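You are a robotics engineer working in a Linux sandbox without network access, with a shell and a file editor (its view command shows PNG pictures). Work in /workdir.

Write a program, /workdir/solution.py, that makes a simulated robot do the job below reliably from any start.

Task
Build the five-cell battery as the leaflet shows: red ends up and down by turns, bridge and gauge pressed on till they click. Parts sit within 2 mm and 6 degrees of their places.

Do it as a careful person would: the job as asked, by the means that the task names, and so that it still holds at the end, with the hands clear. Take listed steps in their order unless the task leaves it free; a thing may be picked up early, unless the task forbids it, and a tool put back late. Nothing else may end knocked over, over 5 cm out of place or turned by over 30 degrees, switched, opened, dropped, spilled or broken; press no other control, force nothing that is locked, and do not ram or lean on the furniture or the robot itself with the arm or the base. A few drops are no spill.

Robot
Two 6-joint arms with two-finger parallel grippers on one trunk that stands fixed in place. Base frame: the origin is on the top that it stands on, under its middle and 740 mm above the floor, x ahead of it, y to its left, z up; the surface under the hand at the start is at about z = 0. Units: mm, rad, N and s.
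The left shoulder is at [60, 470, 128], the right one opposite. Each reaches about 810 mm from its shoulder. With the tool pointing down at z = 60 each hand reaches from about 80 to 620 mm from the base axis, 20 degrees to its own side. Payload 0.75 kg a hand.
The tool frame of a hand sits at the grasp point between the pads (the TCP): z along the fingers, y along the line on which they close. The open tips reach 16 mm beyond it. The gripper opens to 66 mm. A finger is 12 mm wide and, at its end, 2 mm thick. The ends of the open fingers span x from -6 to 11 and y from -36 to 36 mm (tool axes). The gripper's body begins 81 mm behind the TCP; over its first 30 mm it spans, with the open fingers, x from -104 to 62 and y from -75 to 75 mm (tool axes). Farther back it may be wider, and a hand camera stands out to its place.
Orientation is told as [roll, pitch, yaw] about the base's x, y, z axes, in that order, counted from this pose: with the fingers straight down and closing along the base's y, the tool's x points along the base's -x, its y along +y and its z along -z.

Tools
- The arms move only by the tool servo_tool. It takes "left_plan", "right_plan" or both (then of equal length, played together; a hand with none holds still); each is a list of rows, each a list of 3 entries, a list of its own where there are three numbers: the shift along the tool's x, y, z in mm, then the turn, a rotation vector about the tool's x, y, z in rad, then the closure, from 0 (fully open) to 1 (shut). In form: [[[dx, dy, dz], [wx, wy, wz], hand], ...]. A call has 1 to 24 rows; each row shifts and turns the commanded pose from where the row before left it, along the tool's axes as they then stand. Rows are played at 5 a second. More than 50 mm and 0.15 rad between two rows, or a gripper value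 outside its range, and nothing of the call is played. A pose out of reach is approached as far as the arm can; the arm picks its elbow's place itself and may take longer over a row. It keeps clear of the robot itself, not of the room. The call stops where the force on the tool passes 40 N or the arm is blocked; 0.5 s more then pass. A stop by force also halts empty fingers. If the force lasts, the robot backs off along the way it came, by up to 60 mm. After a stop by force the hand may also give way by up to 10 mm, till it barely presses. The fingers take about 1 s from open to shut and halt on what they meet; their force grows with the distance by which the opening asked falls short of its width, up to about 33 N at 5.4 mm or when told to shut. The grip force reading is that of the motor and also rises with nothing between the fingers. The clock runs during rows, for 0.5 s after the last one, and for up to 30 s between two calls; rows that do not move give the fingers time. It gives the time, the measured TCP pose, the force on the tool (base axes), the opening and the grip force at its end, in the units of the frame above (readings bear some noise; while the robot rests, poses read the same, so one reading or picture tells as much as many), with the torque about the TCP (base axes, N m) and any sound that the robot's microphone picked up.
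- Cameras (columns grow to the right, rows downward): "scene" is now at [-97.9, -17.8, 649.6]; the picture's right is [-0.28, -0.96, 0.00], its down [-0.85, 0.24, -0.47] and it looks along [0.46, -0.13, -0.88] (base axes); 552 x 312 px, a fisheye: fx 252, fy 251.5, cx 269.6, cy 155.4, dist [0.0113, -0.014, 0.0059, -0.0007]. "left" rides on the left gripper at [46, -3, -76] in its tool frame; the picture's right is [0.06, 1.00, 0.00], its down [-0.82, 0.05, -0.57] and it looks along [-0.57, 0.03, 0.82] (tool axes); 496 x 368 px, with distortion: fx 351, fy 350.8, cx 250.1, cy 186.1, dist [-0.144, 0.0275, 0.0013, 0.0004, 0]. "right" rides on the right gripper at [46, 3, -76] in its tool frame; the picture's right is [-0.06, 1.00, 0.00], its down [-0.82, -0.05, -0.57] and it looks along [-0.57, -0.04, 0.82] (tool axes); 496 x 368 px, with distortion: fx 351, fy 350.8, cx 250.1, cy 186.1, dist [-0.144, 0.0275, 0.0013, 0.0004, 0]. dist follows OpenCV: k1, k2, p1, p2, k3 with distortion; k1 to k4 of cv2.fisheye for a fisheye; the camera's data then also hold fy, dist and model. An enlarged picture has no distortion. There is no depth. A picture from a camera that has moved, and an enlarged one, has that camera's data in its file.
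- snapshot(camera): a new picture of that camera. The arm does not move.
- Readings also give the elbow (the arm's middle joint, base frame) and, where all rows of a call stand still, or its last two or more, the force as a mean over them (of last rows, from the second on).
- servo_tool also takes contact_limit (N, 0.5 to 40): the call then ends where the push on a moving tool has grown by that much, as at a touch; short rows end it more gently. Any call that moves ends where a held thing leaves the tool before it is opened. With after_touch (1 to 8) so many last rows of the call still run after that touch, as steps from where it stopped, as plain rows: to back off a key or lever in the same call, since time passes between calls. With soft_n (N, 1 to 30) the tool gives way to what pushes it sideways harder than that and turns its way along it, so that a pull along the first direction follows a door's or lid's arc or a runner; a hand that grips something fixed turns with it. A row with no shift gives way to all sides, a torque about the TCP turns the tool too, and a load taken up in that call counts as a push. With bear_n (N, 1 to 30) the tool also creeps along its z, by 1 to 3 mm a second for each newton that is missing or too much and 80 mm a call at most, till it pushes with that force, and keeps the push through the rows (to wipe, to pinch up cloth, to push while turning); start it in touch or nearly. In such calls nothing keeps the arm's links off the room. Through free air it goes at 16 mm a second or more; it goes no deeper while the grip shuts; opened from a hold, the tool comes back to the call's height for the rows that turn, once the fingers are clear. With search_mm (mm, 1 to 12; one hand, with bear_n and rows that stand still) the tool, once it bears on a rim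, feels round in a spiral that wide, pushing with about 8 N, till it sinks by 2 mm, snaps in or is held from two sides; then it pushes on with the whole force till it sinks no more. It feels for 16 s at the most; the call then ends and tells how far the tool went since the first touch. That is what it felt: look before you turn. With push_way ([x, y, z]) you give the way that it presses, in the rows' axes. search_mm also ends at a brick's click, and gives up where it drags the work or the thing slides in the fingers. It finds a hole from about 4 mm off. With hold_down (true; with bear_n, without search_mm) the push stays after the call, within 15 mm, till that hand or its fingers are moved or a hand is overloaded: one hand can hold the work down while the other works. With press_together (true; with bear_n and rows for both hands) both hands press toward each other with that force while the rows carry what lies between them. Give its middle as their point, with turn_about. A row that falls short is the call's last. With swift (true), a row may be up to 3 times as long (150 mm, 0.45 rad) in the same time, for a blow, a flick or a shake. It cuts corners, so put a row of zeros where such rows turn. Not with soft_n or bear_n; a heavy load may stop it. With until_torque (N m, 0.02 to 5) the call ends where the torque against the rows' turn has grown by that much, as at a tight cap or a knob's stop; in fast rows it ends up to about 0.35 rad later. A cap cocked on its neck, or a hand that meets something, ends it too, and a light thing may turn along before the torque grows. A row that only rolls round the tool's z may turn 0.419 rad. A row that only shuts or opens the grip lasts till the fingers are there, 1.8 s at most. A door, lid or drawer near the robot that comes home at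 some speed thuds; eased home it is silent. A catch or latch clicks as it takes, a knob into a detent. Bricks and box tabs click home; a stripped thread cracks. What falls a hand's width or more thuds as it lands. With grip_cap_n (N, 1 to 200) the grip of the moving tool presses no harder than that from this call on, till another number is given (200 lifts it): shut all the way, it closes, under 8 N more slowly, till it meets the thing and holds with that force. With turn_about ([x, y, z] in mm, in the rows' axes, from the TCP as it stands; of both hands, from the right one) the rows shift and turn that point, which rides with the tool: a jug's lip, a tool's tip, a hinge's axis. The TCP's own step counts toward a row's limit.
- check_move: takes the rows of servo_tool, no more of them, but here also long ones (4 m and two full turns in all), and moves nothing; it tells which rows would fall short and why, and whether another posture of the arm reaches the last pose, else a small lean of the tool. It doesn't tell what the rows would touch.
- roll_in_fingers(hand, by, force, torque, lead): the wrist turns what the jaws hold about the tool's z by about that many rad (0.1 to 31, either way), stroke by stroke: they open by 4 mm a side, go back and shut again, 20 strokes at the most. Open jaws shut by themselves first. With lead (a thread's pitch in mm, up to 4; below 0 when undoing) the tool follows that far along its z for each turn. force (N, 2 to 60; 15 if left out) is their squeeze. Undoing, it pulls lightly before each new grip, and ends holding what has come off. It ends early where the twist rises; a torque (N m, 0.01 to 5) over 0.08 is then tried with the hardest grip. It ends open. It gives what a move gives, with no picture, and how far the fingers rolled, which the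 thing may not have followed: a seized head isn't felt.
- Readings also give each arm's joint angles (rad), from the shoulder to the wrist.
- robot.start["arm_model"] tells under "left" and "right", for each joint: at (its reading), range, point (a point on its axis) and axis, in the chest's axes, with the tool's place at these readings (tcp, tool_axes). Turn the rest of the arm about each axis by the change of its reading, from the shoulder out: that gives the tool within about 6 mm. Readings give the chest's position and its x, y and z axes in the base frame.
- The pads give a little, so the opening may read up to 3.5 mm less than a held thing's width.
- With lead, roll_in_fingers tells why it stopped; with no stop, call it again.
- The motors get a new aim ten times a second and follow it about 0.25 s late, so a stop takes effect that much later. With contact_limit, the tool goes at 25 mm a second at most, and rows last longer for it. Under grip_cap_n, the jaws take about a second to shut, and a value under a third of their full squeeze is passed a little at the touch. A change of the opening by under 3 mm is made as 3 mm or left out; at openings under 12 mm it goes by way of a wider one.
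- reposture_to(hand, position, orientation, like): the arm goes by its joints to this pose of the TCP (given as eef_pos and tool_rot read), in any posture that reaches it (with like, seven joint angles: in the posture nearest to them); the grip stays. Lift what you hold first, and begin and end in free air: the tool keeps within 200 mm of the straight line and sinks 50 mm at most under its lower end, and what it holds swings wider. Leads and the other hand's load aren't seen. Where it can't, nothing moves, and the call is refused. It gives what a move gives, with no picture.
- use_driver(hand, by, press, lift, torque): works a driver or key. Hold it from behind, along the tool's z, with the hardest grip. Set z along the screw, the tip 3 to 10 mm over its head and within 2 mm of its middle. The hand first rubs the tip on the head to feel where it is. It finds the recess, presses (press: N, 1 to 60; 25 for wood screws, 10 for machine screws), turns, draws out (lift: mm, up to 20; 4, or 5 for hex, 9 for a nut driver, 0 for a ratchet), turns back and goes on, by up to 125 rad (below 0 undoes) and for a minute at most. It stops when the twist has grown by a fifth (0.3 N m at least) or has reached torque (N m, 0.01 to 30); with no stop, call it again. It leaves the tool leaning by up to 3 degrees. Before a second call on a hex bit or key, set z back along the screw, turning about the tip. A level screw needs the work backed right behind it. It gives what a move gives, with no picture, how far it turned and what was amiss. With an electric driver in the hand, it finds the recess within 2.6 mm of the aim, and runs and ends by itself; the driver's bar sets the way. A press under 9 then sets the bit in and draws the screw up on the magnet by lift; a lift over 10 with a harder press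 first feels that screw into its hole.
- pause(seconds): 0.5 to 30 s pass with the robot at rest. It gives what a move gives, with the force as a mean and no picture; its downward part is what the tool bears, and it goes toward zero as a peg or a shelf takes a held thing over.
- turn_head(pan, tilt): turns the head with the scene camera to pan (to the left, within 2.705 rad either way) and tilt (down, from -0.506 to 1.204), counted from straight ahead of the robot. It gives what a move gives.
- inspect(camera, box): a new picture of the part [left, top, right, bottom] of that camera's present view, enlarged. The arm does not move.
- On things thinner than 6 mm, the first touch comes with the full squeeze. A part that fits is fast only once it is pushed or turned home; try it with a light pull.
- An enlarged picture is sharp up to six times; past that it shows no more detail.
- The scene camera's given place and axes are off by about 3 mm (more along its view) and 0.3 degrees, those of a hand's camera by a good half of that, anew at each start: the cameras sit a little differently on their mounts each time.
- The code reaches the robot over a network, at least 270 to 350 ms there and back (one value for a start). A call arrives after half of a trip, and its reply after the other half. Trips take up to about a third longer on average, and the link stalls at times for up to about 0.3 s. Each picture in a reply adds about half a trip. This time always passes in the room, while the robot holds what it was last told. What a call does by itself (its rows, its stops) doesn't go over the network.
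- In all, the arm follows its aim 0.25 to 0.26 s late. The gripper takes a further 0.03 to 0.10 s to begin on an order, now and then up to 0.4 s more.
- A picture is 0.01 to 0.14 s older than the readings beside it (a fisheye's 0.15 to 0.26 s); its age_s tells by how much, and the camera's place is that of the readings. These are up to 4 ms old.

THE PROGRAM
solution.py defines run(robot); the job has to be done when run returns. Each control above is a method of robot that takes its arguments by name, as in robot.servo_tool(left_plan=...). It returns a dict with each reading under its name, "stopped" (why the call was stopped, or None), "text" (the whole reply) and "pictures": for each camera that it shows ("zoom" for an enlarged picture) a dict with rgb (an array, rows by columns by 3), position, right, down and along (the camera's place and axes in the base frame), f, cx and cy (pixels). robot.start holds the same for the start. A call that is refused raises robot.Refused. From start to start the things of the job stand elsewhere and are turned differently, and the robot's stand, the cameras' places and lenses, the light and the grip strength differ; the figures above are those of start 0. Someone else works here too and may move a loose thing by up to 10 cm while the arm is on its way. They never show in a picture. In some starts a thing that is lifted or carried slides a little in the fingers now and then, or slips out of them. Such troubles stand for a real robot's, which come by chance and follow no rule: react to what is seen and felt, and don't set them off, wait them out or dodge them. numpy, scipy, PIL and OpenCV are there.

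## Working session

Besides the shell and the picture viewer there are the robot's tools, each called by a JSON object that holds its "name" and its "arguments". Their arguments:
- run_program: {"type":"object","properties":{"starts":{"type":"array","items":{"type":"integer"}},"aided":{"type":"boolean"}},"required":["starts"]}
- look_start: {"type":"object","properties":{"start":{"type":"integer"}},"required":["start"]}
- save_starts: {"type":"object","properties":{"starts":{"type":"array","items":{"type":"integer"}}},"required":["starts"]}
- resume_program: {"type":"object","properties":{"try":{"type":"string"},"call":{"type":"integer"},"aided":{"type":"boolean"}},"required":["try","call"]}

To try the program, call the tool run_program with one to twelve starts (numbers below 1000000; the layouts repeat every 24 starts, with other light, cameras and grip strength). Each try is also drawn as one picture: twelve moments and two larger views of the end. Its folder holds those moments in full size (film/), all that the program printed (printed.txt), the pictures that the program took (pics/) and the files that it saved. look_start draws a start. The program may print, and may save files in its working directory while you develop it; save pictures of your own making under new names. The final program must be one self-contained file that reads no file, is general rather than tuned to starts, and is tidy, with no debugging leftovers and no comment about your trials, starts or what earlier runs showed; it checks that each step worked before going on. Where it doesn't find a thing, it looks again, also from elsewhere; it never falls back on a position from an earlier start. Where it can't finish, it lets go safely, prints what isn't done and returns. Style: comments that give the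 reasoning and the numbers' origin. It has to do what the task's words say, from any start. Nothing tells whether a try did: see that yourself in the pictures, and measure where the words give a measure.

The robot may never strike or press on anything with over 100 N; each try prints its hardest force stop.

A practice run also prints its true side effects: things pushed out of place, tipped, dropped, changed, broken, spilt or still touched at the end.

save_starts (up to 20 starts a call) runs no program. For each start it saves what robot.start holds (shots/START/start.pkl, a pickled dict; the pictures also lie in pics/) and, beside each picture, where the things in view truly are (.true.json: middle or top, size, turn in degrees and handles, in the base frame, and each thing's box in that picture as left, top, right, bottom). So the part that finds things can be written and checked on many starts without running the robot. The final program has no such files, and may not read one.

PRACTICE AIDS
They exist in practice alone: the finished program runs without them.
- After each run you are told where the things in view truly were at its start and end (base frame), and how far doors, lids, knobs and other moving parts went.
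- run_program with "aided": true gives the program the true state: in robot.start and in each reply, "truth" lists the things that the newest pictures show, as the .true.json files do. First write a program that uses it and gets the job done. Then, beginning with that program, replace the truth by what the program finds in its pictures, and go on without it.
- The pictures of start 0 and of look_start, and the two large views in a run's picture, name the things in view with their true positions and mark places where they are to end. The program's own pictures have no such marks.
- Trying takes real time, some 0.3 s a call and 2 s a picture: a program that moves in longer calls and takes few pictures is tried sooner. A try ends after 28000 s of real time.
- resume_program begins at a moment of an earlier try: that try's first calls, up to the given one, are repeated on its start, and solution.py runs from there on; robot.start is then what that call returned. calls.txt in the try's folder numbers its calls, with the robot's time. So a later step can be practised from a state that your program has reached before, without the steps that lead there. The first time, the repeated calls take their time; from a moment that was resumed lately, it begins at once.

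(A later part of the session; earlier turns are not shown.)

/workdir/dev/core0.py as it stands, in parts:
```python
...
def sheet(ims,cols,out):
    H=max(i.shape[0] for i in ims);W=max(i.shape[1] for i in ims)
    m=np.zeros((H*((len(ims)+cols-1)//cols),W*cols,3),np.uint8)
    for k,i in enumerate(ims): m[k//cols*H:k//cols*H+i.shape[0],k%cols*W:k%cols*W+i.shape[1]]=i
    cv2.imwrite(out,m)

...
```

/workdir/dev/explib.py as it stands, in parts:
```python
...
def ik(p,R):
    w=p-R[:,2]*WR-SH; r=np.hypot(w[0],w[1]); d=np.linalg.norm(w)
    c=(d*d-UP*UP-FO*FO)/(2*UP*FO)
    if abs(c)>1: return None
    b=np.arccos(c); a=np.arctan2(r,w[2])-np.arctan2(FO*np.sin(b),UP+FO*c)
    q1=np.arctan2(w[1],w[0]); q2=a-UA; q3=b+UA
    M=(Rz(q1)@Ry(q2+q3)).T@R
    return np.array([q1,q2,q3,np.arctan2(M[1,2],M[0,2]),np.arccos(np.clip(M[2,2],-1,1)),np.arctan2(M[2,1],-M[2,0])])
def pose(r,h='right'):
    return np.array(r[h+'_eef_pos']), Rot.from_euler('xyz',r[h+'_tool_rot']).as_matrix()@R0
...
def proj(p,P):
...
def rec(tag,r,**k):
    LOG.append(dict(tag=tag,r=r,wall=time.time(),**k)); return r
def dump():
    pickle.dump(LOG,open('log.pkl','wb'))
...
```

```bash
cd /workdir; cat dev/core0.py; cat dev/fit1.py; cat dev/fit2.py
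```

```text
import numpy as np, cv2
from scipy.spatial.transform import Rotation
np.set_printoptions(precision=2,suppress=True,linewidth=180)
def frame(R=None,p=(0,0,0)):
    T=np.eye(4); T[:3,3]=p
    if R is not None: T[:3,:3]=R
    return T
def rot(w): return cv2.Rodrigues(np.asarray(w,float))[0]
def rotvec(R): return Rotation.from_matrix(R).as_rotvec()
def inv(T): return frame(T[:3,:3].T,-T[:3,:3].T@T[:3,3])
def step(x): return frame(rot(x[3:]),x[:3])
def twist(T): return np.r_[T[:3,3],rotvec(T[:3,:3])]
def apply(T,P): return np.asarray(P,float)@T[:3,:3].T+T[:3,3]
def flat(x,y,z,yaw): return frame(rot([0,0,yaw]),(x,y,z))
TABLE,BLACK,ORANGE,PURPLE,RED,GREEN,WOOD,GREY,METAL,HAND=range(10)
class Prism:
    def __init__(s,x,y,hx,hy,z0,z1,paint,corner=0.,holes=(),name=''):
        s.x,s.y,s.hx,s.hy,s.z0,s.z1,s.paint,s.corner,s.holes,s.name=x,y,hx,hy,z0,z1,paint,corner,holes,name
        s.round=corner>=hx and hx==hy
    def span(s,o,d):
        ox,oy=o[0]-s.x,o[1]-s.y
        a=(s.z0-o[2])/d[2]; b=(s.z1-o[2])/d[2]
        t0,t1=np.minimum(a,b),np.maximum(a,b)
        f0=np.zeros(len(t0),int); f1=f0.copy()
        if s.round:
            A=d[0]**2+d[1]**2; B=(ox*d[0]+oy*d[1])/A
            D=B*B-(ox*ox+oy*oy-s.hx**2)/A
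            w=np.sqrt(np.maximum(D,0))
            sides=[(np.where(D>0,-B-w,np.inf),-B+w)]
        else:
            sides=[]
            for c,h,e in ((ox,s.hx,d[0]),(oy,s.hy,d[1])):
                a,b=(-h-c)/e,(h-c)/e
                sides.append((np.minimum(a,b),np.maximum(a,b)))
        for k,(a,b) in enumerate(sides):
            f0[a>t0]=k+1; f1[b<t1]=k+1
            t0,t1=np.maximum(t0,a),np.minimum(t1,b)
        return t0,t1,f0,f1
    def hit(s,o,d):
        t0,t1,face,_=s.span(o,d)
        for k,h in enumerate(s.holes):
            a,b,_,f=h.span(o,d)
            inside=(a<=t0+1e-6)&(b>t0)
            t0=np.where(inside,b,t0); face=np.where(inside,f+3*k+3,face)
        return np.where((t0<t1-1e-6)&(t0>0),t0,np.inf),face
    def rims(s,gap):
        out=[]
        for lev,z in (('lo',s.z0),('hi',s.z1)):
            if lev in s.name.split('!')[1:]: continue
            if s.round:
                a=np.linspace(0,2*np.pi,max(12,int(2*np.pi*s.hx/gap)),endpoint=False)
                N=np.c_[np.cos(a),np.sin(a),0*a]
                out.append((s.name+'.'+lev,N*s.hx+[s.x,s.y,z],np.c_[-N[:,1],N[:,0],0*a],N))
            else:
                for nm,(nx,ny) in (('+x',(1,0)),('-x',(-1,0)),('+y',(0,1)),('-y',(0,-1))):
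                    half=(s.hy if nx else s.hx)-max(s.corner,0.5)
                    u=np.linspace(-half,half,max(2,int(2*half/gap)))[:,None]
                    t=np.array([-ny,nx,0.])
                    out.append((s.name+'.'+lev+nm,[s.x+nx*s.hx,s.y+ny*s.hy,z]+u*t,np.tile(t,(len(u),1)),np.tile([nx,ny,0.],(len(u),1))))
        return out
    def uprights(s,o,gap):
        if s.z1-s.z0<3: return []
        z=np.linspace(s.z0+1,s.z1-1,max(2,int((s.z1-s.z0)/gap)))
        r=s.corner; out=[]
        for sx,sy in ([(0,0)] if s.round else [(1,1),(1,-1),(-1,1),(-1,-1)]):
            c=np.array([s.x+sx*(s.hx-r),s.y+sy*(s.hy-r)]); v=o[:2]-c; L=np.hypot(*v)
            if L<=r: continue
            ns=[np.array([sx,sy])/2**.5] if r==0 else [np.array([np.cos(a),np.sin(a)]) for a in np.arctan2(v[1],v[0])+np.array([1,-1])*np.arccos(r/L)]
            for n in ns:
                if n[0]*sx<0 or n[1]*sy<0 or (r>0 and not s.round): continue
                p=c+r*n
                out.append((s.name+'.up'+('' if s.round else f'{sx}{sy}'),np.c_[0*z+p[0],0*z+p[1],z],np.tile([0,0,1.],(len(z),1)),np.tile([n[0],n[1],0.],(len(z),1))))
        return out
def disc(x,y,r,z0,z1,paint=None,holes=(),name=''): return Prism(x,y,r,r,z0,z1,paint,r,holes,name)
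class Pic:
    def __init__(s,p):
        s.rgb=p['rgb'].astype(np.float32); s.f,s.c=p['f'],np.array([p['cx'],p['cy']])
        U,_,V=np.linalg.svd(np.array([p['right'],p['down'],p['along']]).T)
        s.T=frame(U@V,p['position']); s.h,s.w=s.rgb.shape[:2]
        s.soft=cv2.GaussianBlur(s.rgb,(0,0),0.8)
    def px(s,P): return P[...,:2]/P[...,2:]*s.f+s.c
    def rays(s,uv): return np.c_[(uv-s.c)/s.f,np.ones(len(uv))]
def cast(bodies,rays):
    n=len(rays); t=np.full(n,np.inf); paint=np.zeros(n,int); face=np.zeros(n,int); k=0
    for model,T in bodies:
        o=inv(T)[:3,3]; d=(rays@T[:3,:3]).T+1e-12
        for s in model:
            k+=1
            h,f=s.hit(o,d); m=h<t
            t[m]=h[m]; paint[m]=s.paint; face[m]=k*64+f[m]
    return t,paint,face
def edges(model,T,gap=1.487):
    o=inv(T)[:3,3]; E=[]
    for s in model:
        E+=s.rims(gap)+s.uprights(o,gap)
        for h in s.holes: E+=h.rims(gap)
    return E
def samples(pic,bodies,i,far=2.5,mask=None):
    model,T=bodies[i]; E=edges(model,T)
    name=np.concatenate([[e[0]]*len(e[1]) for e in E]); P,D,N=(np.vstack([e[k] for e in E]) for k in (1,2,3))
    C=apply(T,P); uv=pic.px(C); tan=pic.px(apply(T,P+0.1*D))-uv
    L=np.hypot(*tan.T); n=np.c_[-tan[:,1],tan[:,0]]/L[:,None]
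    ok=(C[:,2]>20)&(uv[:,0]>4)&(uv[:,0]<pic.w-5)&(uv[:,1]>4)&(uv[:,1]<pic.h-5)&(L>0.02*pic.f/C[:,2])
    idx=np.flatnonzero(ok)
    if mask is not None: idx=idx[~mask[uv[idx,1].astype(int),uv[idx,0].astype(int)]]
    idx=idx[cast(bodies,pic.rays(uv[idx]))[0]>C[idx,2]-0.3]
    r=[cast(bodies,pic.rays(uv[idx]+k*n[idx])) for k in (-far,-0.3,0.3,far)]
    keep=(r[0][1]==r[1][1])&(r[2][1]==r[3][1])&(r[1][2]!=r[2][2])&((r[1][1]!=r[2][1])|((r[0][2]==r[1][2])&(r[2][2]==r[3][2])))
    idx=idx[keep]
    return dict(idx=idx,name=name[idx],P=P[idx],N=N[idx],uv=uv[idx],n=n[idx],A=r[1][1][keep],B=r[2][1][keep])
def profile(img,uv,n,reach):
    s=np.arange(-reach,reach+0.1,0.5,dtype=np.float32); acc=0
    for k in (-1.5,0,1.5):
        q=(uv+k*np.c_[n[:,1],-n[:,0]])[:,None]+s[None,:,None]*n[:,None]
        acc=acc+cv2.remap(img,q.astype(np.float32),None,cv2.INTER_LINEAR,borderMode=cv2.BORDER_REPLICATE)
    return s,acc/3
def match(pic,S,reach):
    s,c=profile(pic.soft,S['uv'],S['n'],reach+2)
    g=c[:,2:]-c[:,:-2]; mag=np.linalg.norm(g,axis=2); s=s[1:-1]
    lum=g.sum(2)
    want=(S['A']==BLACK)*1.-(S['B']==BLACK)
    mag=np.where(want[:,None]*lum<0,0,mag)
    peak=(mag[:,1:-1]>=mag[:,:-2])&(mag[:,1:-1]>mag[:,2:])
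    sc=np.where(peak,np.sqrt(mag[:,1:-1]),0)*np.exp(-0.5*(s[1:-1]/(reach*0.6))**2)
    j=sc.argmax(1)+1; i=np.arange(len(j)); a,b,c=mag[i,j-1],mag[i,j],mag[i,j+1]
    off=s[j]+0.5*0.5*(a-c)/np.minimum(a-2*b+c,-1e-6)
    w=np.clip((b-3)/15,0,1)*(sc.max(1)>0)
    return np.where(w>0,off,0),w
def jac(pic,T,S):
    C=apply(T,S['P']); n=S['n']
    g=np.c_[n,-(n*C[:,:2]).sum(1)/C[:,2]]*pic.f/C[:,2:]@T[:3,:3]
    return np.c_[g,np.cross(S['P'],g)],g
def fit(pic,bodies,i,reaches=(20,12,8,5,3,3),mask=None,sig=(30,30,30,.2,.2,.2)):
    T0=bodies[i][1]; W=np.diag(1/np.array(sig)**2)
    for reach in reaches:
        S=samples(pic,bodies,i,mask=mask)
        if len(S['P'])<10: return None
        off,w=match(pic,S,reach); T=bodies[i][1]; J,g=jac(pic,T,S); x=np.zeros(6); x0=twist(inv(T0)@T)
        for sc in (reach,reach/2,reach/3,reach/4,reach/5):
            ww=w/(1+((off-J@x)/sc)**2)**2/(reach/3)**2*0.3
            H=J.T@(J*ww[:,None]); x=np.linalg.solve(H+W,J.T@(ww*off)-W@x0)
        bodies[i]=(bodies[i][0],T@step(x))
    S.update(res=off-J@x,w=w,J=J,g=g,H=H)
    return S
def finger_mask(pic,width,cam=np.array([46,3,-76.])):
    Rc=np.array([[-0.06,1,0],[-0.82,-0.05,-0.57],[-0.57,-0.04,0.82]]).T
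    U,_,V=np.linalg.svd(Rc); Ti=inv(frame(U@V,cam)); m=np.zeros((pic.h,pic.w),np.uint8)
    for sg in (1,-1):
        P=[(x,sg*(width/2+y),z) for x,y,z in ((13,-2,19),(13,5,19),(-8,-2,19),(-8,5,19),(22,-2,-50),(22,30,-50),(-22,-2,-50),(-22,30,-50))]
        cv2.fillConvexPoly(m,cv2.convexHull(pic.px(apply(Ti,P)).astype(np.int32)),1)
    return m>0
def overlay(pic,Ss,scale=2,gamma=0.6,mask=None):
    im=(255*(pic.rgb/255)**gamma).astype(np.uint8)[:,:,::-1].copy()
    if mask is not None: im[mask]=im[mask]//2+np.array([60,0,0],np.uint8)
    im=cv2.resize(im,None,fx=scale,fy=scale,interpolation=cv2.INTER_CUBIC)
    for S in Ss:
        if S is None: continue
        for k,uv in enumerate(S['uv']):
            good='res' in S and S['w'][k]>0 and abs(S['res'][k])<1
            cv2.circle(im,tuple(np.round(((uv+.5)*scale-.5)*16).astype(int)),14,(0,255,0) if good else (0,0,255),-1,cv2.LINE_AA,4)
    return im
def sheet(ims,cols,out):
    H=max(i.shape[0] for i in ims);W=max(i.shape[1] for i in ims)
    m=np.zeros((H*((len(ims)+cols-1)//cols),W*cols,3),np.uint8)
    for k,i in enumerate(ims): m[k//cols*H:k//cols*H+i.shape[0],k%cols*W:k%cols*W+i.shape[1]]=i
    cv2.imwrite(out,m)

def bundle(make,par,views,rounds=(6,5,4,3,3,2,2),fixed=(),sig=1.):
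    keys=[k for k in par if k not in fixed]
    for reach in rounds:
        H=np.eye(len(keys))/sig**2; b=np.zeros(len(keys))
        for v in views:
            B=[(make(par),v['T'])]+v.get('others',[])
            S=fit(v['pic'],B,0,(reach,reach),v.get('mask'),sig=v.get('sig',(30,30,30,.2,.2,.2))); v['T']=B[0][1]; v['S']=S
            if S is None: continue
            P0=np.vstack([e[1] for e in edges(make(par),v['T'])]); Jp=[]
            for k in keys:
                q=dict(par); q[k]+=1e-4
                P1=np.vstack([e[1] for e in edges(make(q),v['T'])])
                Jp.append((((P1-P0)/1e-4)[S['idx']]*S['g']).sum(1) if len(P1)==len(P0) else 0*S['w'])
            Jp=np.array(Jp).T; w=S['w']/(1+(S['res']/(reach/2))**2)**2; J=S['J']
            A=np.linalg.inv(J.T@(J*w[:,None])+np.diag(1/np.array(v.get('sig',(30,30,30,.2,.2,.2)))**2)); C=Jp.T@(J*w[:,None])
            H+=Jp.T@(Jp*w[:,None])-C@A@C.T; b+=Jp.T@(w*S['res'])-C@A@(J.T@(w*S['res']))
        d=np.linalg.solve(H,b)
        for k,x in zip(keys,d): par[k]+=x
    print({k:(round(float(par[k]),2),round(float(s),2)) for k,s in zip(keys,np.sqrt(np.diag(np.linalg.inv(H))))})
import sys; sys.path.insert(0,'/workdir/dev')
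from core0 import *
import pickle
par=dict(px=82,py=-8,phy=30,pz=6,bx=62,by=14,bz=26,pitch=24,sr=9.5,cr=5,cz=5.4,postx=72,postr=6.2,postz=48,pinr=3.8,pinz=75,gx=28.3,gy=-28,ghx=3.2,ghy=4,gz=24.5,fr=11,fz=1.5)
def holder(p):
    globals().update(p)
    M=[Prism(0,py,px,phy,0,pz,BLACK,5,name='plate')]
    M.append(Prism(0,0,bx,by,pz,bz,BLACK,3,[disc(pitch*k,0,fr,bz-fz,bz,name='fun!lo') for k in range(-2,3)]+[disc(pitch*k,0,sr,pz,bz-fz,name='sock!lo') for k in range(-2,3)],name='block'))
    M+=[disc(pitch*k,0,cr,pz,pz+0.3,METAL,name='contact!lo') for k in range(-2,3)]
    for x in (-postx,postx): M+=[disc(x,0,postr,pz,postz,BLACK,name='post'),disc(x,0,pinr,postz,pinz,BLACK,name='pin!hi')]
    for x in (-gx,gx): M+=[Prism(x,gy,ghx,ghy,pz,gz,BLACK,name='guide')]
    return M
if __name__=='__main__':
  L=pickle.load(open('/workdir/runs/006_start9/log.pkl','rb'))
  Tw=flat(282,-190,0,np.radians(-91))@frame(p=(0,8,0))
  V=[]
  for e in L:
    if e['tag'] not in('holder','sz'): continue
    pic=Pic(e['r']['pictures']['zoom']); T=pic.T.copy()
    if e['tag']=='holder': T=frame(rot(np.radians([1.3,1.5,-2.9]))@T[:3,:3],T[:3,3])
    mask=finger_mask(pic,66) if e['tag']=='holder' else None
    best=None
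    for dx in (-1.5,0,1.5):
      for dy in (-1.5,0,1.5):
        k=1 if e['tag']=='holder' else 0.1
        B=[(holder(par),inv(T@step([0,0,0,np.radians(dx*k),np.radians(dy*k),0]))@Tw)]
        S=fit(pic,B,0,(20,12,8,5,3),mask,sig=(30,30,3,.005,.005,.02))
        sc=(S['w']*(abs(S['res'])<1)).sum()
        if best is None or sc>best[0]: best=sc,B[0][1]
    V.append(dict(pic=pic,T=best[1],mask=mask,e=e,sig=(30,30,30,.2,.2,.2) if k==1 else (30,30,1,1e-4,1e-4,.1)))
  bundle(holder,par,V,fixed=('px',))
  for v in V:
    pic=v['pic'];S=v['S']
    Tc=Tw@inv(v['T']); d=twist(inv(pic.T)@Tc)
    print(Tc[:3,3]-pic.T[:3,3],np.degrees(pic.T[:3,:3]@d[3:]),(S['w']*(abs(S['res'])<1)).sum()/S['w'].sum())
  sheet([overlay(V[i]['pic'],[V[i]['S']],1.1) for i in (2,3,5,8,11,12)],3,'/workdir/tmp/a.png')
  pickle.dump((par,V),open('/workdir/tmp/fit1.pkl','wb'))
import sys; sys.path.insert(0,'/workdir/dev')
from core0 import *
import pickle
L=pickle.load(open('/workdir/runs/005_start0/log.pkl','rb'))
def views(tag,make,par,Tw,others=[],sz=(),bias=None):
    V=[]
    for n,e in enumerate(L):
        if e['tag']!=tag and n not in sz: continue
        pic=Pic(e['r']['pictures']['zoom']); T=pic.T.copy(); hand=e['tag']!='sz'
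        mask=finger_mask(pic,66) if hand else None
        best=None
        for dx in (-3,-1.5,0,1.5,3):
          for dy in (-3,-1.5,0,1.5,3):
            k=1 if hand else 0.15
            B=[(make(par),inv(T@step([0,0,0,np.radians(dx*k),np.radians(dy*k),0]))@Tw)]
            S=fit(pic,B,0,(14,10,6,4),mask,sig=(30,30,3,.02,.02,.05))
            if S is None: continue
            sc=(S['w']*(abs(S['res'])<1)).sum()
            if best is None or sc>best[0]: best=sc,B[0][1]
        if best: V.append(dict(pic=pic,T=best[1],mask=mask,e=e,sig=(30,30,30,.1,.1,.2) if hand else (30,30,1,1e-4,1e-4,.1)))
    return V
def report(V,Tw):
  for v in V:
    pic=v['pic'];S=v['S']
    Tc=Tw@inv(v['T']); d=twist(inv(pic.T)@Tc)
    print(Tc[:3,3]-pic.T[:3,3],np.degrees(pic.T[:3,:3]@d[3:]),(S['w']*(abs(S['res'])<1)).sum()/S['w'].sum())
def spacer(p):
    globals().update(p)
    return [Prism(0,0,hx,hy,0,h,ORANGE,4,[disc(pitch*k,0,r,0,h) for k in range(-2,3)]+[disc(x,0,r2,0,h) for x in (-px,px)])]
def bridge(p):
    globals().update(p)
    return [Prism(0,0,hx,hy,0,h,ORANGE,4),Prism(0,0,ox,oy,h,oz,ORANGE,0,[Prism(0,0,ix,iy,h,oz,None)]),disc(-tx,0,tr,h,tz,RED),disc(tx,0,tr,h,tz,BLACK),disc(-tx,0,mr,tz,tz+.2,METAL),disc(tx,0,mr,tz,tz+.2,METAL)]
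if __name__=='__main__':
    ims=[]
    par=dict(hx=80,hy=14,h=9,pitch=24,r=10,r2=4.5,px=72); Tw=flat(290,-433,6,np.radians(-75))
    V=views('spacer',spacer,par,Tw,sz=(3,)); bundle(spacer,par,V,fixed=('hx',)); report(V,Tw)
    ims+=[overlay(v['pic'],[v['S']],1,1) for v in V[1:]]
    par=dict(hx=82,hy=16,h=14,ox=19.5,oy=11.5,oz=19,ix=17.5,iy=9.5,tx=48,tr=5.5,tz=23,mr=2.5); Tw=flat(361,-400,6,np.radians(88))
    V=views('bridge',bridge,par,Tw,sz=(3,)); bundle(bridge,par,V,fixed=('hx',)); report(V,Tw)
    ims+=[overlay(v['pic'],[v['S']],1,1) for v in V]
    sheet(ims,4,'/workdir/tmp/a.png')
```

View /workdir/start0/pics/000_scene.png

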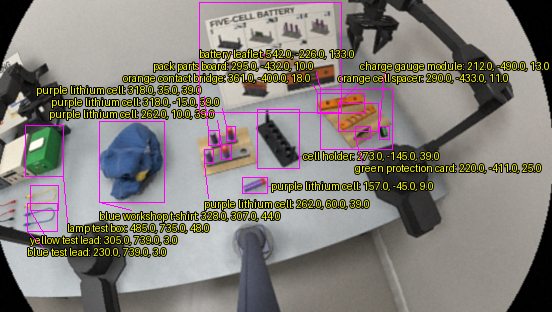

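```bash
cd /workdir; cat > dev/show.py <<'EOF'
import sys,pickle,cv2,numpy as np
sys.path.insert(0,'/workdir/dev')
from core0 import sheet
L=pickle.load(open(sys.argv[1],'rb'))
for n,e in enumerate(L):
    if e['r'].get('pictures'): print(n,e['tag'],list(e['r']['pictures']),end='; ')
def im(n):
    p=list(L[n]['r']['pictures'].values())[0]; return np.ascontiguousarray(p['rgb'][:,:,::-1])
if len(sys.argv)>2:
    tags=sys.argv[2].split(',')
    sheet([im(n) for n,e in enumerate(L) if e['tag'] in tags and e['r'].get('pictures')],int(sys.argv[3]),'/workdir/tmp/a.png')
EOF
python3 dev/show.py runs/005_start0/log.pkl card,gauge,rack,cell 4; python3 -c "
import json
d=json.load(open('/workdir/shots/0/pics/000_scene.true.json')); print(json.dumps(d)[:3000])"; ls shots/0/pics
```

```text
0 start ['scene', 'right', 'left']; 1 scene ['scene']; 2 sz ['zoom']; 3 sz ['zoom']; 4 sz ['zoom']; 5 sz ['zoom']; 6 sz ['zoom']; 8 holder ['zoom']; 11 holder ['zoom']; 14 holder ['zoom']; 17 holder ['zoom']; 20 holder ['zoom']; 23 holder ['zoom']; 26 holder ['zoom']; 29 holder ['zoom']; 32 holder ['zoom']; 35 holder ['zoom']; 38 holder ['zoom']; 41 holder ['zoom']; 44 holder ['zoom']; 47 holder ['zoom']; 50 holder ['zoom']; 53 holder ['zoom']; 56 holder ['zoom']; 58 full ['right']; 62 spacer ['zoom']; 67 spacer ['zoom']; 73 spacer ['zoom']; 78 bridge ['zoom']; 83 bridge ['zoom']; 88 bridge ['zoom']; 94 bridge ['zoom']; 99 card ['zoom']; 104 card ['zoom']; 110 card ['zoom']; 116 card ['zoom']; 121 gauge ['zoom']; 126 gauge ['zoom']; 131 rack ['zoom']; 136 rack ['zoom']; 141 cell ['zoom']; 146 cell ['zoom']; 151 fingers ['right']; 153 fingers ['right']; 155 fingers ['right']; 157 fingers ['right']; {"time_s": 0.0, "things": [{"name": "cell holder", "centre": [273.0, -145.0, 39.0], "size": [164.0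, 60.0, 78.0], "yaw": -166.0, "tilt": 0, "foot_top_z": [0.0, 78.0], "box": [257, 109, 299, 168]}, {"name": "green protection card", "centre": [220.0, -411.0, 25.0], "size": [56.0, 6.0, 38.0], "yaw": -75.0, "tilt": 2, "foot_top_z": [6.0, 44.0], "box": [355, 126, 370, 138]}, {"name": "purple lithium cell", "centre": [262.0, 10.0, 39.0], "size": [18.0, 18.0, 65.0], "yaw": -90.0, "tilt": 0, "foot_top_z": [6.0, 71.0], "box": [221, 144, 231, 159]}, {"name": "purple lithium cell", "centre": [262.0, 60.0, 39.0], "size": [18.0, 18.0, 65.0], "yaw": -90.0, "tilt": 180, "foot_top_z": [6.0, 71.0], "box": [204, 149, 213, 163]}, {"name": "purple lithium cell", "centre": [318.0, -15.0, 39.0], "size": [18.0, 18.0, 65.0], "yaw": -90.0, "tilt": 0, "foot_top_z": [6.0, 71.0], "box": [226, 126, 235, 141]}, {"name": "purple lithium cell", "centre": [318.0, 35.0, 39.0], "size": [18.0, 18.0, 65.0], "yaw": -90.0, "tilt": 180, "foot_top_z": [6.0, 71.0], "box": [208, 130, 219, 145]}, {"name": "purple lithium cell", "centre": [157.0, -45.0, 9.0], "size": [18.0, 18.0, 65.0], "yaw": -171.0, "tilt": 90, "foot_top_z": [-4.0, 22.0], "box": [242, 177, 267, 193]}, {"name": "orange cell spacer", "centre": [290.0, -433.0, 11.0], "size": [160.0, 28.0, 9.0], "yaw": -75.0, "tilt": 0, "foot_top_z": [6.0, 15.0], "box": [338, 103, 378, 131]}, {"name": "orange contact bridge", "centre": [361.0, -400.0, 18.0], "size": [164.0, 32.0, 23.0], "yaw": 88.0, "tilt": 0, "foot_top_z": [6.0, 29.0], "box": [317, 93, 364, 113]}, {"name": "charge gauge module", "centre": [212.0, -490.0, 13.0], "size": [34.0, 18.0, 18.0], "yaw": -4.0, "tilt": 13, "foot_top_z": [0.0, 26.0], "box": [379, 126, 389, 139]}, {"name": "pack parts board", "centre": [295.0, -432.0, 10.0], "size": [190.0, 170.0, 20.0], "yaw": -75.0, "tilt": 0, "foot_top_z":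 [0.0, 20.0], "box": [320, 89, 392, 149]}, {"name": "blue workshop t-shirt", "centre": [328.0, 307.0, 44.0], "corners": [[243.0, 408.0, 2.0], [265.0, 232.0, 61.0], [418.0, 236.0, 3.0], [393.0, 455.0, 7.0]], "top_z": 144.0, "own_corners": [[422.0, 316.0, 4.0], [318.0, 288.0, 2.0], [409.0, 436.0, 12.0], [397.0, 248.0, 1.0]], "lies_open": 0.12, "neck": [218.0, 340.0, 4.0], "box": [99, 121, 164, 202]}, {"name": "battery leaflet", "centre": [542.0, -226.0, 133.0], "size": [420.0, 193.0, 265.0], "yaw": -89.0, "tilt": 0, "foot_top_z": [0.0, 265.0], "box": [199, 2, 341, 112]}, {"name": "lamp test box", "centre": [485.0, 735.0, 48.0], "size": [120.0, 150.0, 95.0], "yaw": -90.0, "tilt": 0, "foot_top_z": [0.0, 95.0], "box": [25, 125, 63, 176]}, {"name": "yellow test lead", "centre": [305.0, 739.0, 3.0], "corners": [[285.0, 815.0, 6.0], [294.0, 673.0, 2.0], [323.0, 679.0, 2.0], [325.0, 815.0, 6.0]], "top_z": 6.0, "box": [30, 185, 58, 210]}, {"name": "blue test lead", "centre": [230.0, 739.0, 3.0], "corners": [[210.0, 815.0, 6.0], [213.0, 680.0, 2.0], [242.0, 679.0, 2.0], [250.0, 815.0, 6.0]], "t
000_left.json
000_left.png
000_left.true.json
000_right.json
000_right.png
000_right.true.json
000_scene.json
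000_scene.png
000_scene.true.json
```

View /workdir/tmp/a.png

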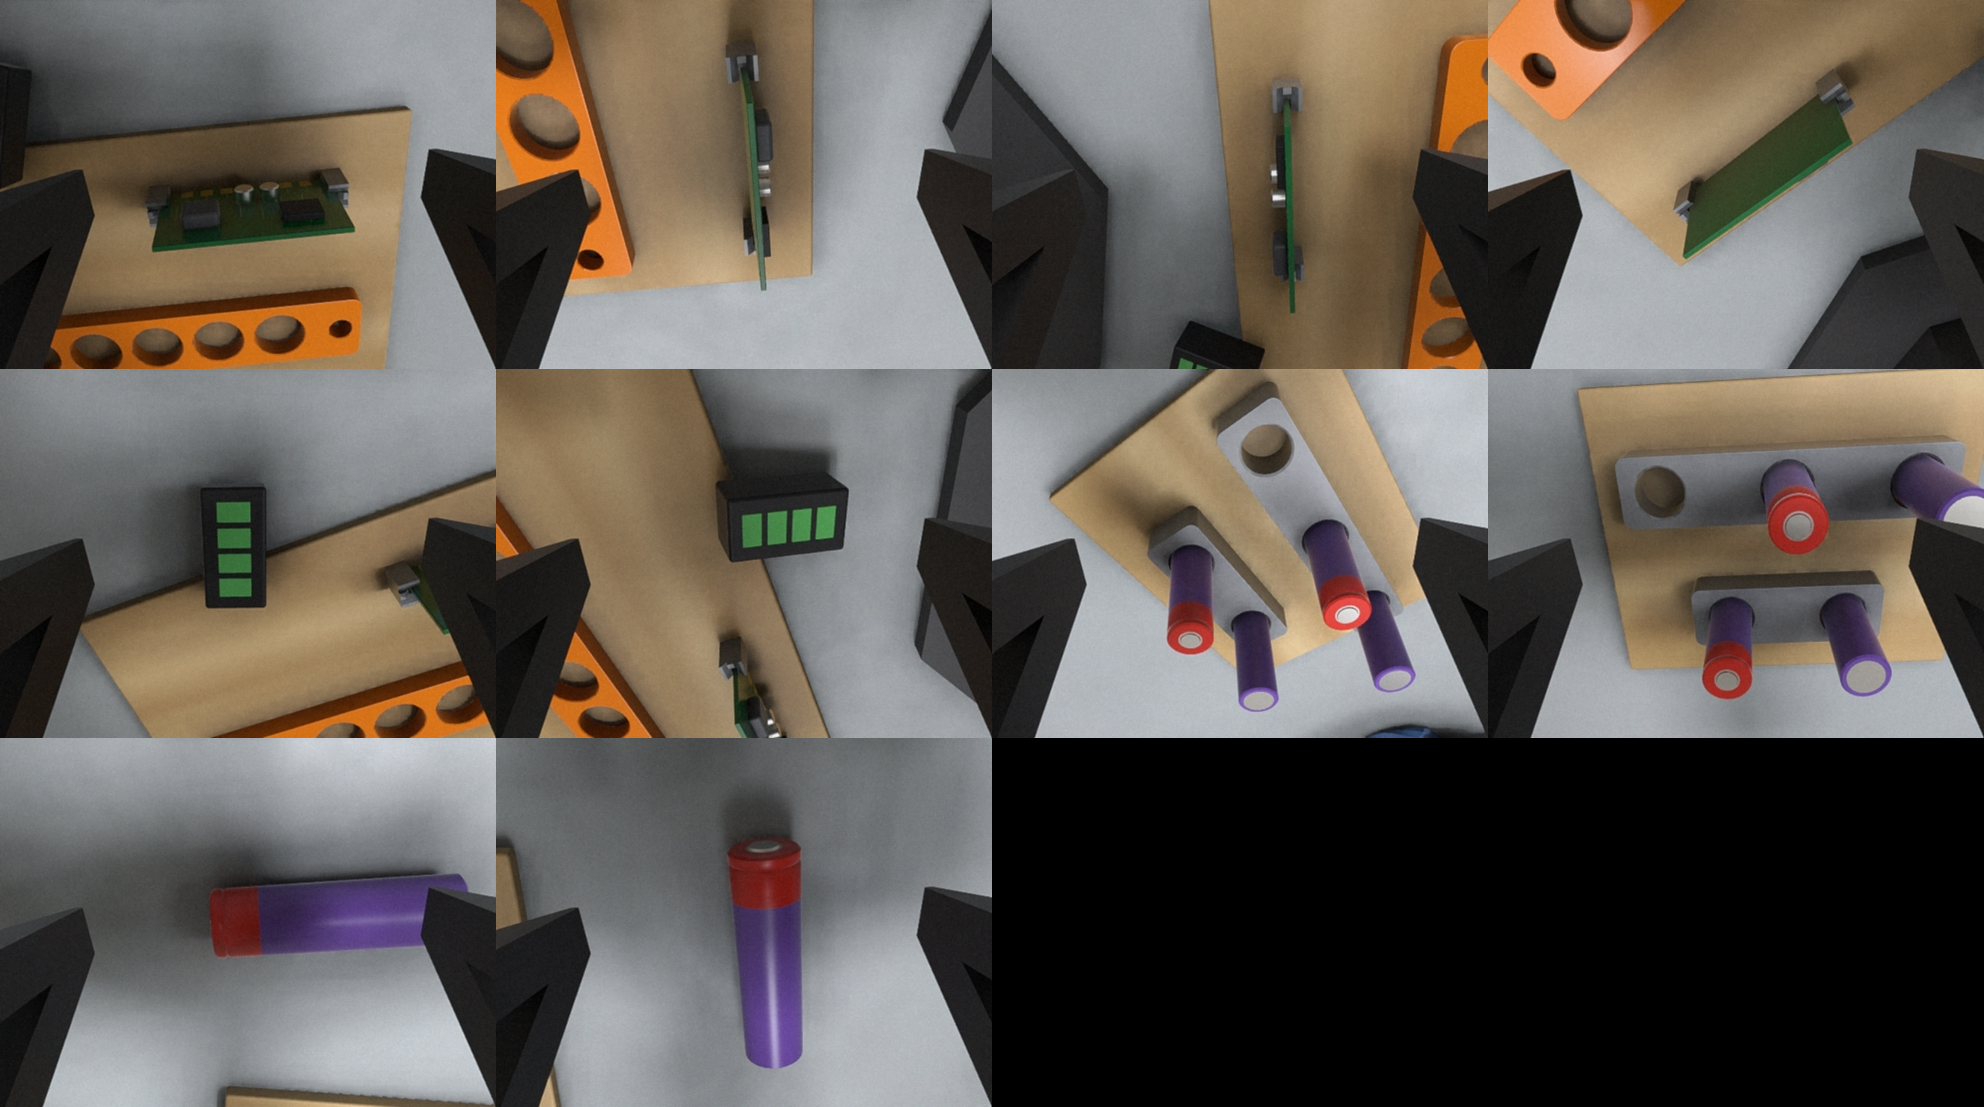

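```bash
cd /workdir; python3 - <<'EOF'
import sys,pickle,cv2,numpy as np
sys.path.insert(0,'/workdir/dev')
from core0 import sheet
L=pickle.load(open('runs/005_start0/log.pkl','rb'))
def im(n):
    p=list(L[n]['r']['pictures'].values())[0]; a=np.ascontiguousarray(p['rgb'][:,:,::-1]); return (255*(a/255)**0.7).astype(np.uint8)
sheet([im(n) for n in (8,20,32,44,62,73,78,88,151,153,155,157)],4,'tmp/a.png')
sheet([im(n) for n in (2,3,4,5,6)],3,'tmp/b.png')
EOF
```

```text
(no output)
```

View /workdir/tmp/a.png

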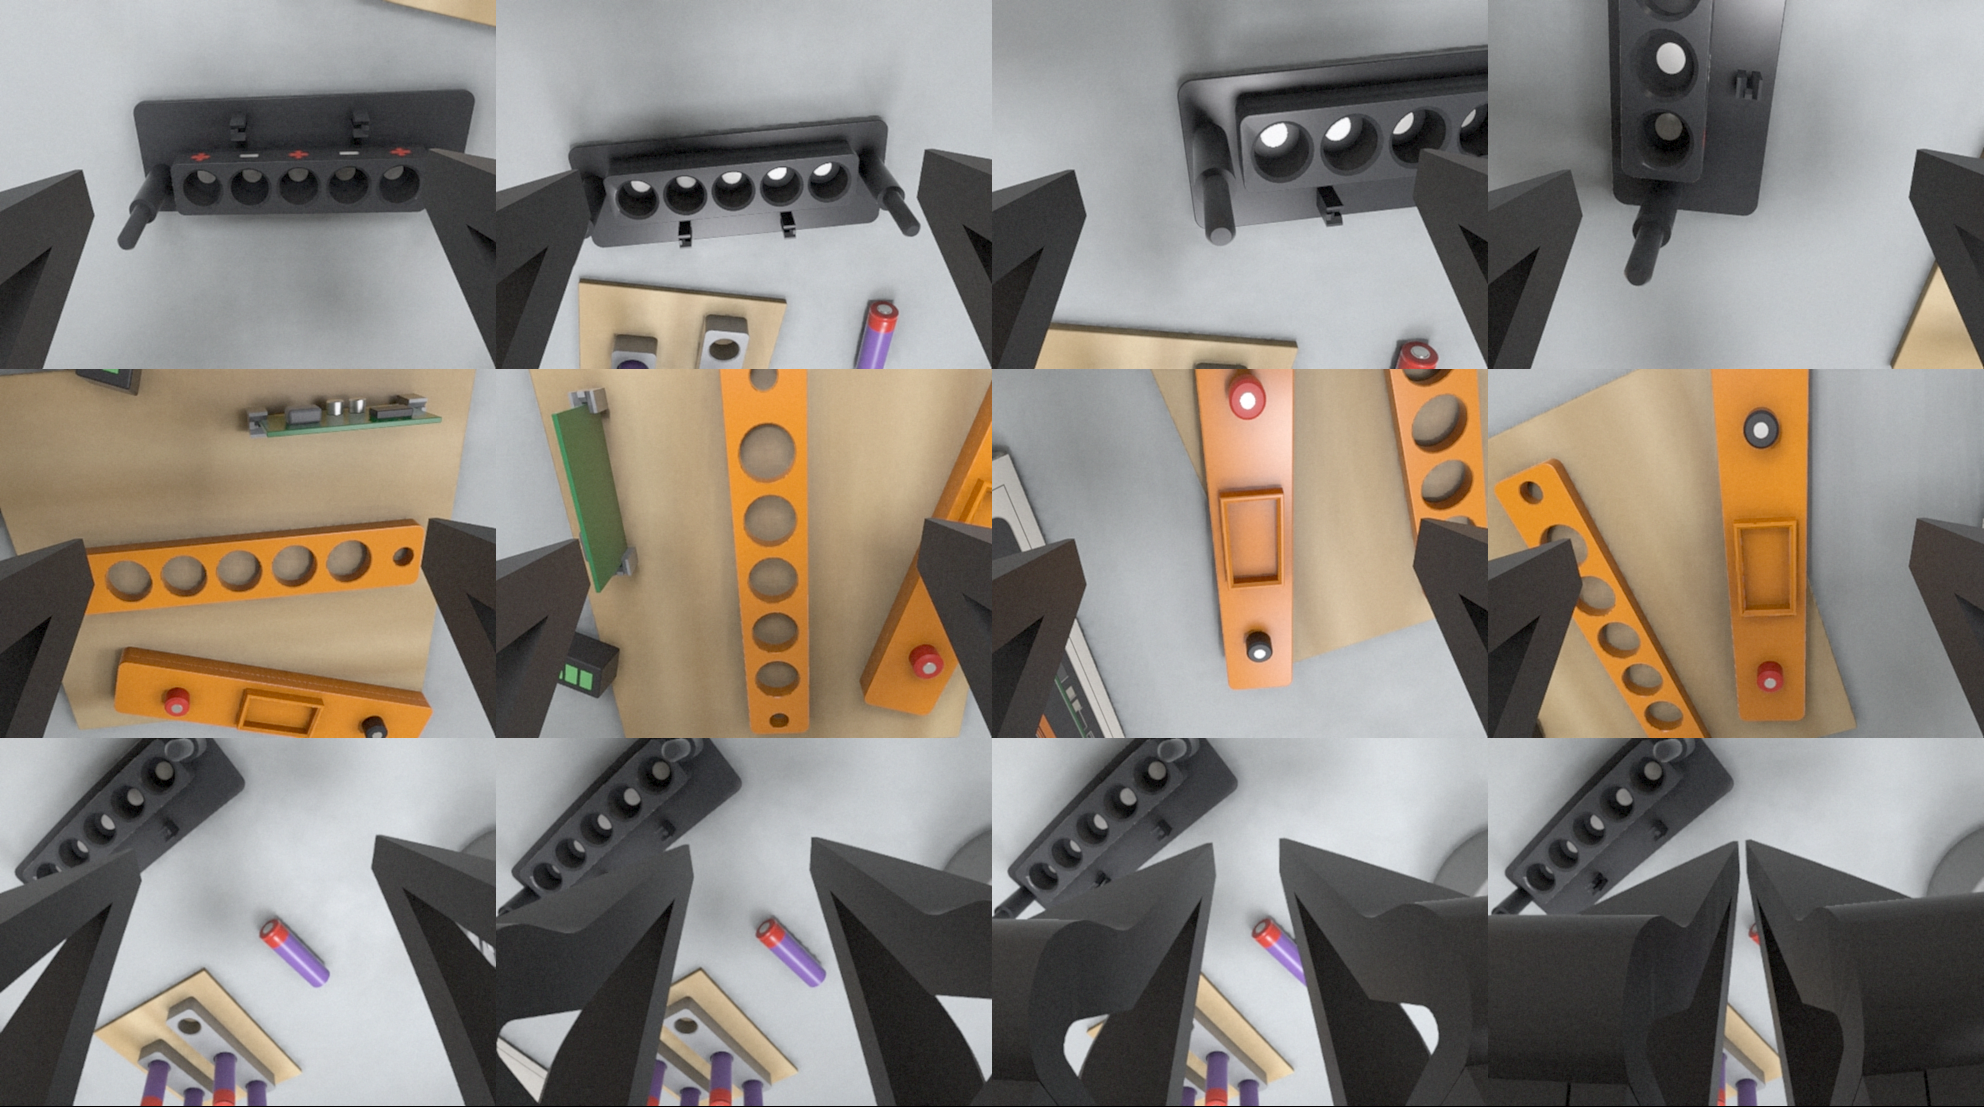

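View /workdir/tmp/b.png

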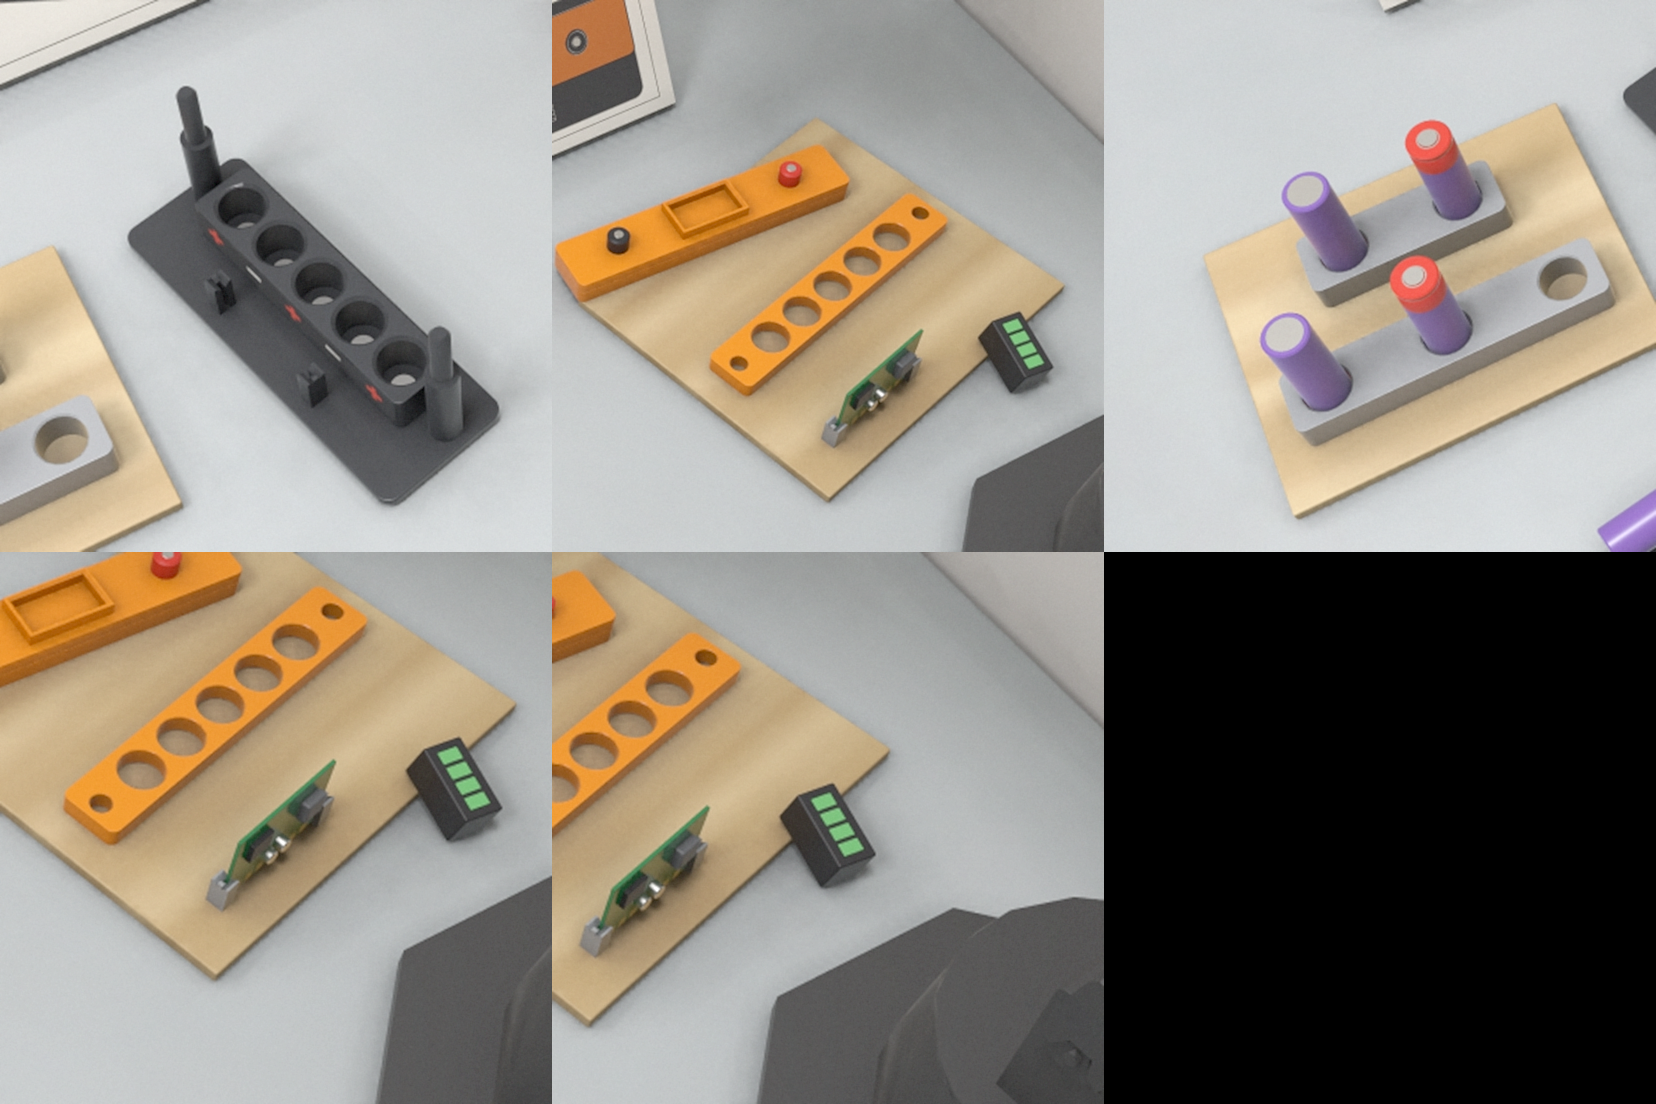

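```bash
cd /workdir; python3 - <<'EOF'
import sys,pickle,numpy as np
exec(open('dev/explib.py').read())
for s in range(0,24):
    r=pickle.load(open(f'shots/{s}/start.pkl','rb'))
    p,R=pose(r); c=r['pictures']['right']
    Rc=np.array([c['right'],c['down'],c['along']]).T
    sc=r['pictures']['scene']
    print(s,R.T@(c['position']-p),np.degrees(Rot.from_matrix(R.T@Rc).as_rotvec()),round(c['f']),round(sc['f']),np.array(sc['position']),np.array(r['left_eef_pos']),np.round(r['left_tool_rot'][2],2),p)
print([k for k in r])
L=pickle.load(open('runs/007_start9/log.pkl','rb'))
D=[]
for e in L:
    r=e['r']
    if 'right_eef_pos' in r:
        q=np.delete(r['right_joint angles'],2); D.append(q-ik(*pose(r)))
print(np.mean(D,0)*1e3,np.std(D,0)*1e3); print(r['text'] if 'text' in r else '')
EOF
cat dev/explib.py > solution.py; cat >> solution.py <<'EOF'
def run(robot):
    r=robot.start
    p,R=pose(r,'left')
    if p[1]<300:
        up=R.T@np.array([0,0,40.]); d=R.T@(np.array([330,430,p[2]+80])-p-[0,0,80]); n=int(np.linalg.norm(d)/40)+1
        robot.servo_tool(left_plan=[[list(map(float,up)),[0,0,0],0]]*2+[[list(map(float,d/n)),[0,0,0],0]]*n)
    rec('head',robot.turn_head(pan=-0.5,tilt=1.0))
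    s=rec('scene',robot.snapshot(camera='scene'))['pictures']['scene']
    uv=np.array([proj(s,(x,y,0)) for x in (60,460) for y in (-600,-200,180)])
    print(uv.min(0),uv.max(0))
    rec('over',robot.inspect(camera='scene',box=[120,0,432,312]))
    for x in (135,225,315):
        for y in (75,165):
            rec('tile',robot.inspect(camera='scene',box=[x,y,x+100,y+100]))
    dump()
EOF
```

```text
0 [ 46.87   2.73 -76.18] [-26.9  -28.46  90.3 ] 351 252 [-97.9 -17.8 649.6] [396.5 470.3 243.7] -0.0 [ 355.5 -419.6  248.2]
1 [ 45.93   3.17 -76.2 ] [-26.79 -28.44  90.23] 351 252 [-81.9  -6.2 666.2] [395.5 471.  204.4] 0.0 [ 303.1 -324.3  315.9]
2 [ 46.38   3.14 -76.29] [-26.97 -28.52  90.18] 351 252 [-100.2  -47.9  663.6] [395.6 470.6 204.8] 0.0 [ 355.2 -467.9  304.3]
3 [ 47.28   3.01 -76.19] [-26.92 -28.47  90.26] 351 252 [-74.9 -19.4 683.7] [290.3  -3.4 219.4] -0.0 [ 346.8 -377.1  248.2]
4 [ 46.68   2.04 -75.98] [-26.87 -28.47  90.21] 351 252 [-109.9  -62.8  669.2] [395.7 469.9 204.8] 0.0 [ 327.1 -440.1  317.4]
5 [ 46.33   3.04 -76.  ] [-26.93 -28.46  90.16] 351 252 [-80.7 -10.9 668.9] [289.9  -5.8 219.2] -0.0 [ 364.6 -313.6  277.6]
6 [ 46.28   2.   -76.18] [-26.85 -28.48  90.15] 351 252 [-108.7  -23.5  642.5] [395.5 470.9 204.1] 0.0 [ 332.9 -370.8  316.7]
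7 [ 46.02   3.23 -76.09] [-26.85 -28.49  90.21] 351 252 [-106.3  -65.6  677.7] [290.   -6.1 219. ] -0.0 [ 303.8 -287.4  340.6]
8 [ 46.04   2.77 -76.29] [-26.9  -28.55  90.18] 351 252 [-111.5  -44.8  650.9] [395.3 469.9 204.5] 0.0 [ 301.6 -348.5  332.8]
9 [ 46.93   3.17 -76.1 ] [-26.9  -28.57  90.19] 351 252 [-82.5 -30.1 674.5] [395.5 469.7 203.8] 0.0 [ 292.  -300.4  350.4]
10 [ 46.78   2.12 -76.28] [-26.79 -28.41  90.19] 351 252 [-119.2  -41.2  643.7] [397.  469.9 296.1] -0.0 [ 286.8 -362.   299. ]
11 [ 46.26   3.49 -76.36] [-26.79 -28.62  90.3 ] 351 252 [-109.   -26.2  643.2] [396.6 470.4 263.2] -0.0 [ 418.4 -409.3  268.8]
12 [ 46.13   3.29 -76.19] [-26.79 -28.57  90.27] 351 252 [-127.5  -45.4  642.2] [396.5 469.5 258.5] 0.0 [ 348.3 -353.1  263. ]
13 [ 45.83   3.12 -76.19] [-26.78 -28.49  90.18] 351 252 [-108.6  -21.9  642.2] [290.3   6.7 218.5] -0.0 [ 373.1 -409.8  252.1]
14 [ 46.98   2.69 -76.38] [-26.98 -28.58  90.27] 351 252 [-120.2  -47.5  647. ] [396.5 470.6 246.9] 0.0 [ 340.8 -395.1  251.5]
15 [ 45.98   3.39 -75.99] [-26.89 -28.58  90.12] 351 252 [-86.  -35.6 672.5] [396.5 469.6 255.4] -0.0 [ 374.7 -411.2  260.4]
16 [ 47.03   2.79 -75.98] [-26.88 -28.51  90.28] 351 252 [-105.1  -21.5  644.5] [395.7 470.7 205.1] 0.0 [ 300.  -409.5  349.7]
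17 [ 46.43   3.39 -76.08] [-26.76 -28.55  90.26] 351 252 [-97.4 -29.9 654.4] [395.6 469.8 204.8] 0.0 [ 283.3 -382.8  322.7]
18 [ 46.04   2.39 -76.1 ] [-26.93 -28.58  90.33] 351 252 [-105.4  -12.1  642.2] [396.2 469.9 278.4] 0.0 [ 354.5 -438.2  282. ]
19 [ 46.48   2.86 -76.  ] [-26.94 -28.5   90.19] 351 252 [-99.8 -17.6 647.8] [290.3   9.7 218.5] 0.0 [ 292.3 -299.2  348.3]
20 [ 45.63   2.39 -76.18] [-26.81 -28.57  90.09] 351 252 [-97.3  -9.7 648.4] [290.1   3.  218.3] -0.0 [ 331.2 -307.4  282.6]
21 [ 45.63   2.46 -76.19] [-26.85 -28.48  90.19] 351 252 [-107.   -25.   644.2] [289.8  15.  217. ] 0.0 [ 348.9 -459.   299. ]
22 [ 46.71   2.55 -76.43] [-26.77 -28.43  90.19] 351 252 [-127.   -45.2  642.2] [395.4 470.  204.6] 0.0 [ 349.1 -443.2  313. ]
23 [ 46.83   2.79 -76.17] [-26.97 -28.53  90.17] 351 252 [-83.3 -32.2 674.6] [289.8   9.2 218.5] -0.0 [ 348.1 -441.6  274.2]
['stopped', 'text', 'time', 'left_eef_pos', 'left_tool_rot', 'left_wrist_force', 'left_moment', 'left_grip_width', 'left_grasp_force', 'left_joint angles', 'left_elbow', 'right_eef_pos', 'right_tool_rot', 'right_wrist_force', 'right_moment', 'right_grip_width', 'right_grasp_force', 'right_joint angles', 'right_elbow', 'chest position', 'chest axes', 'head pan, tilt', 'pictures', 'arm_model']
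[-0.28  1.5  -1.66  0.86  0.26 -1.08] [0.68 0.81 0.84 0.9  0.88 0.87]
1.55 times; it has an f, cx and cy of its own
```

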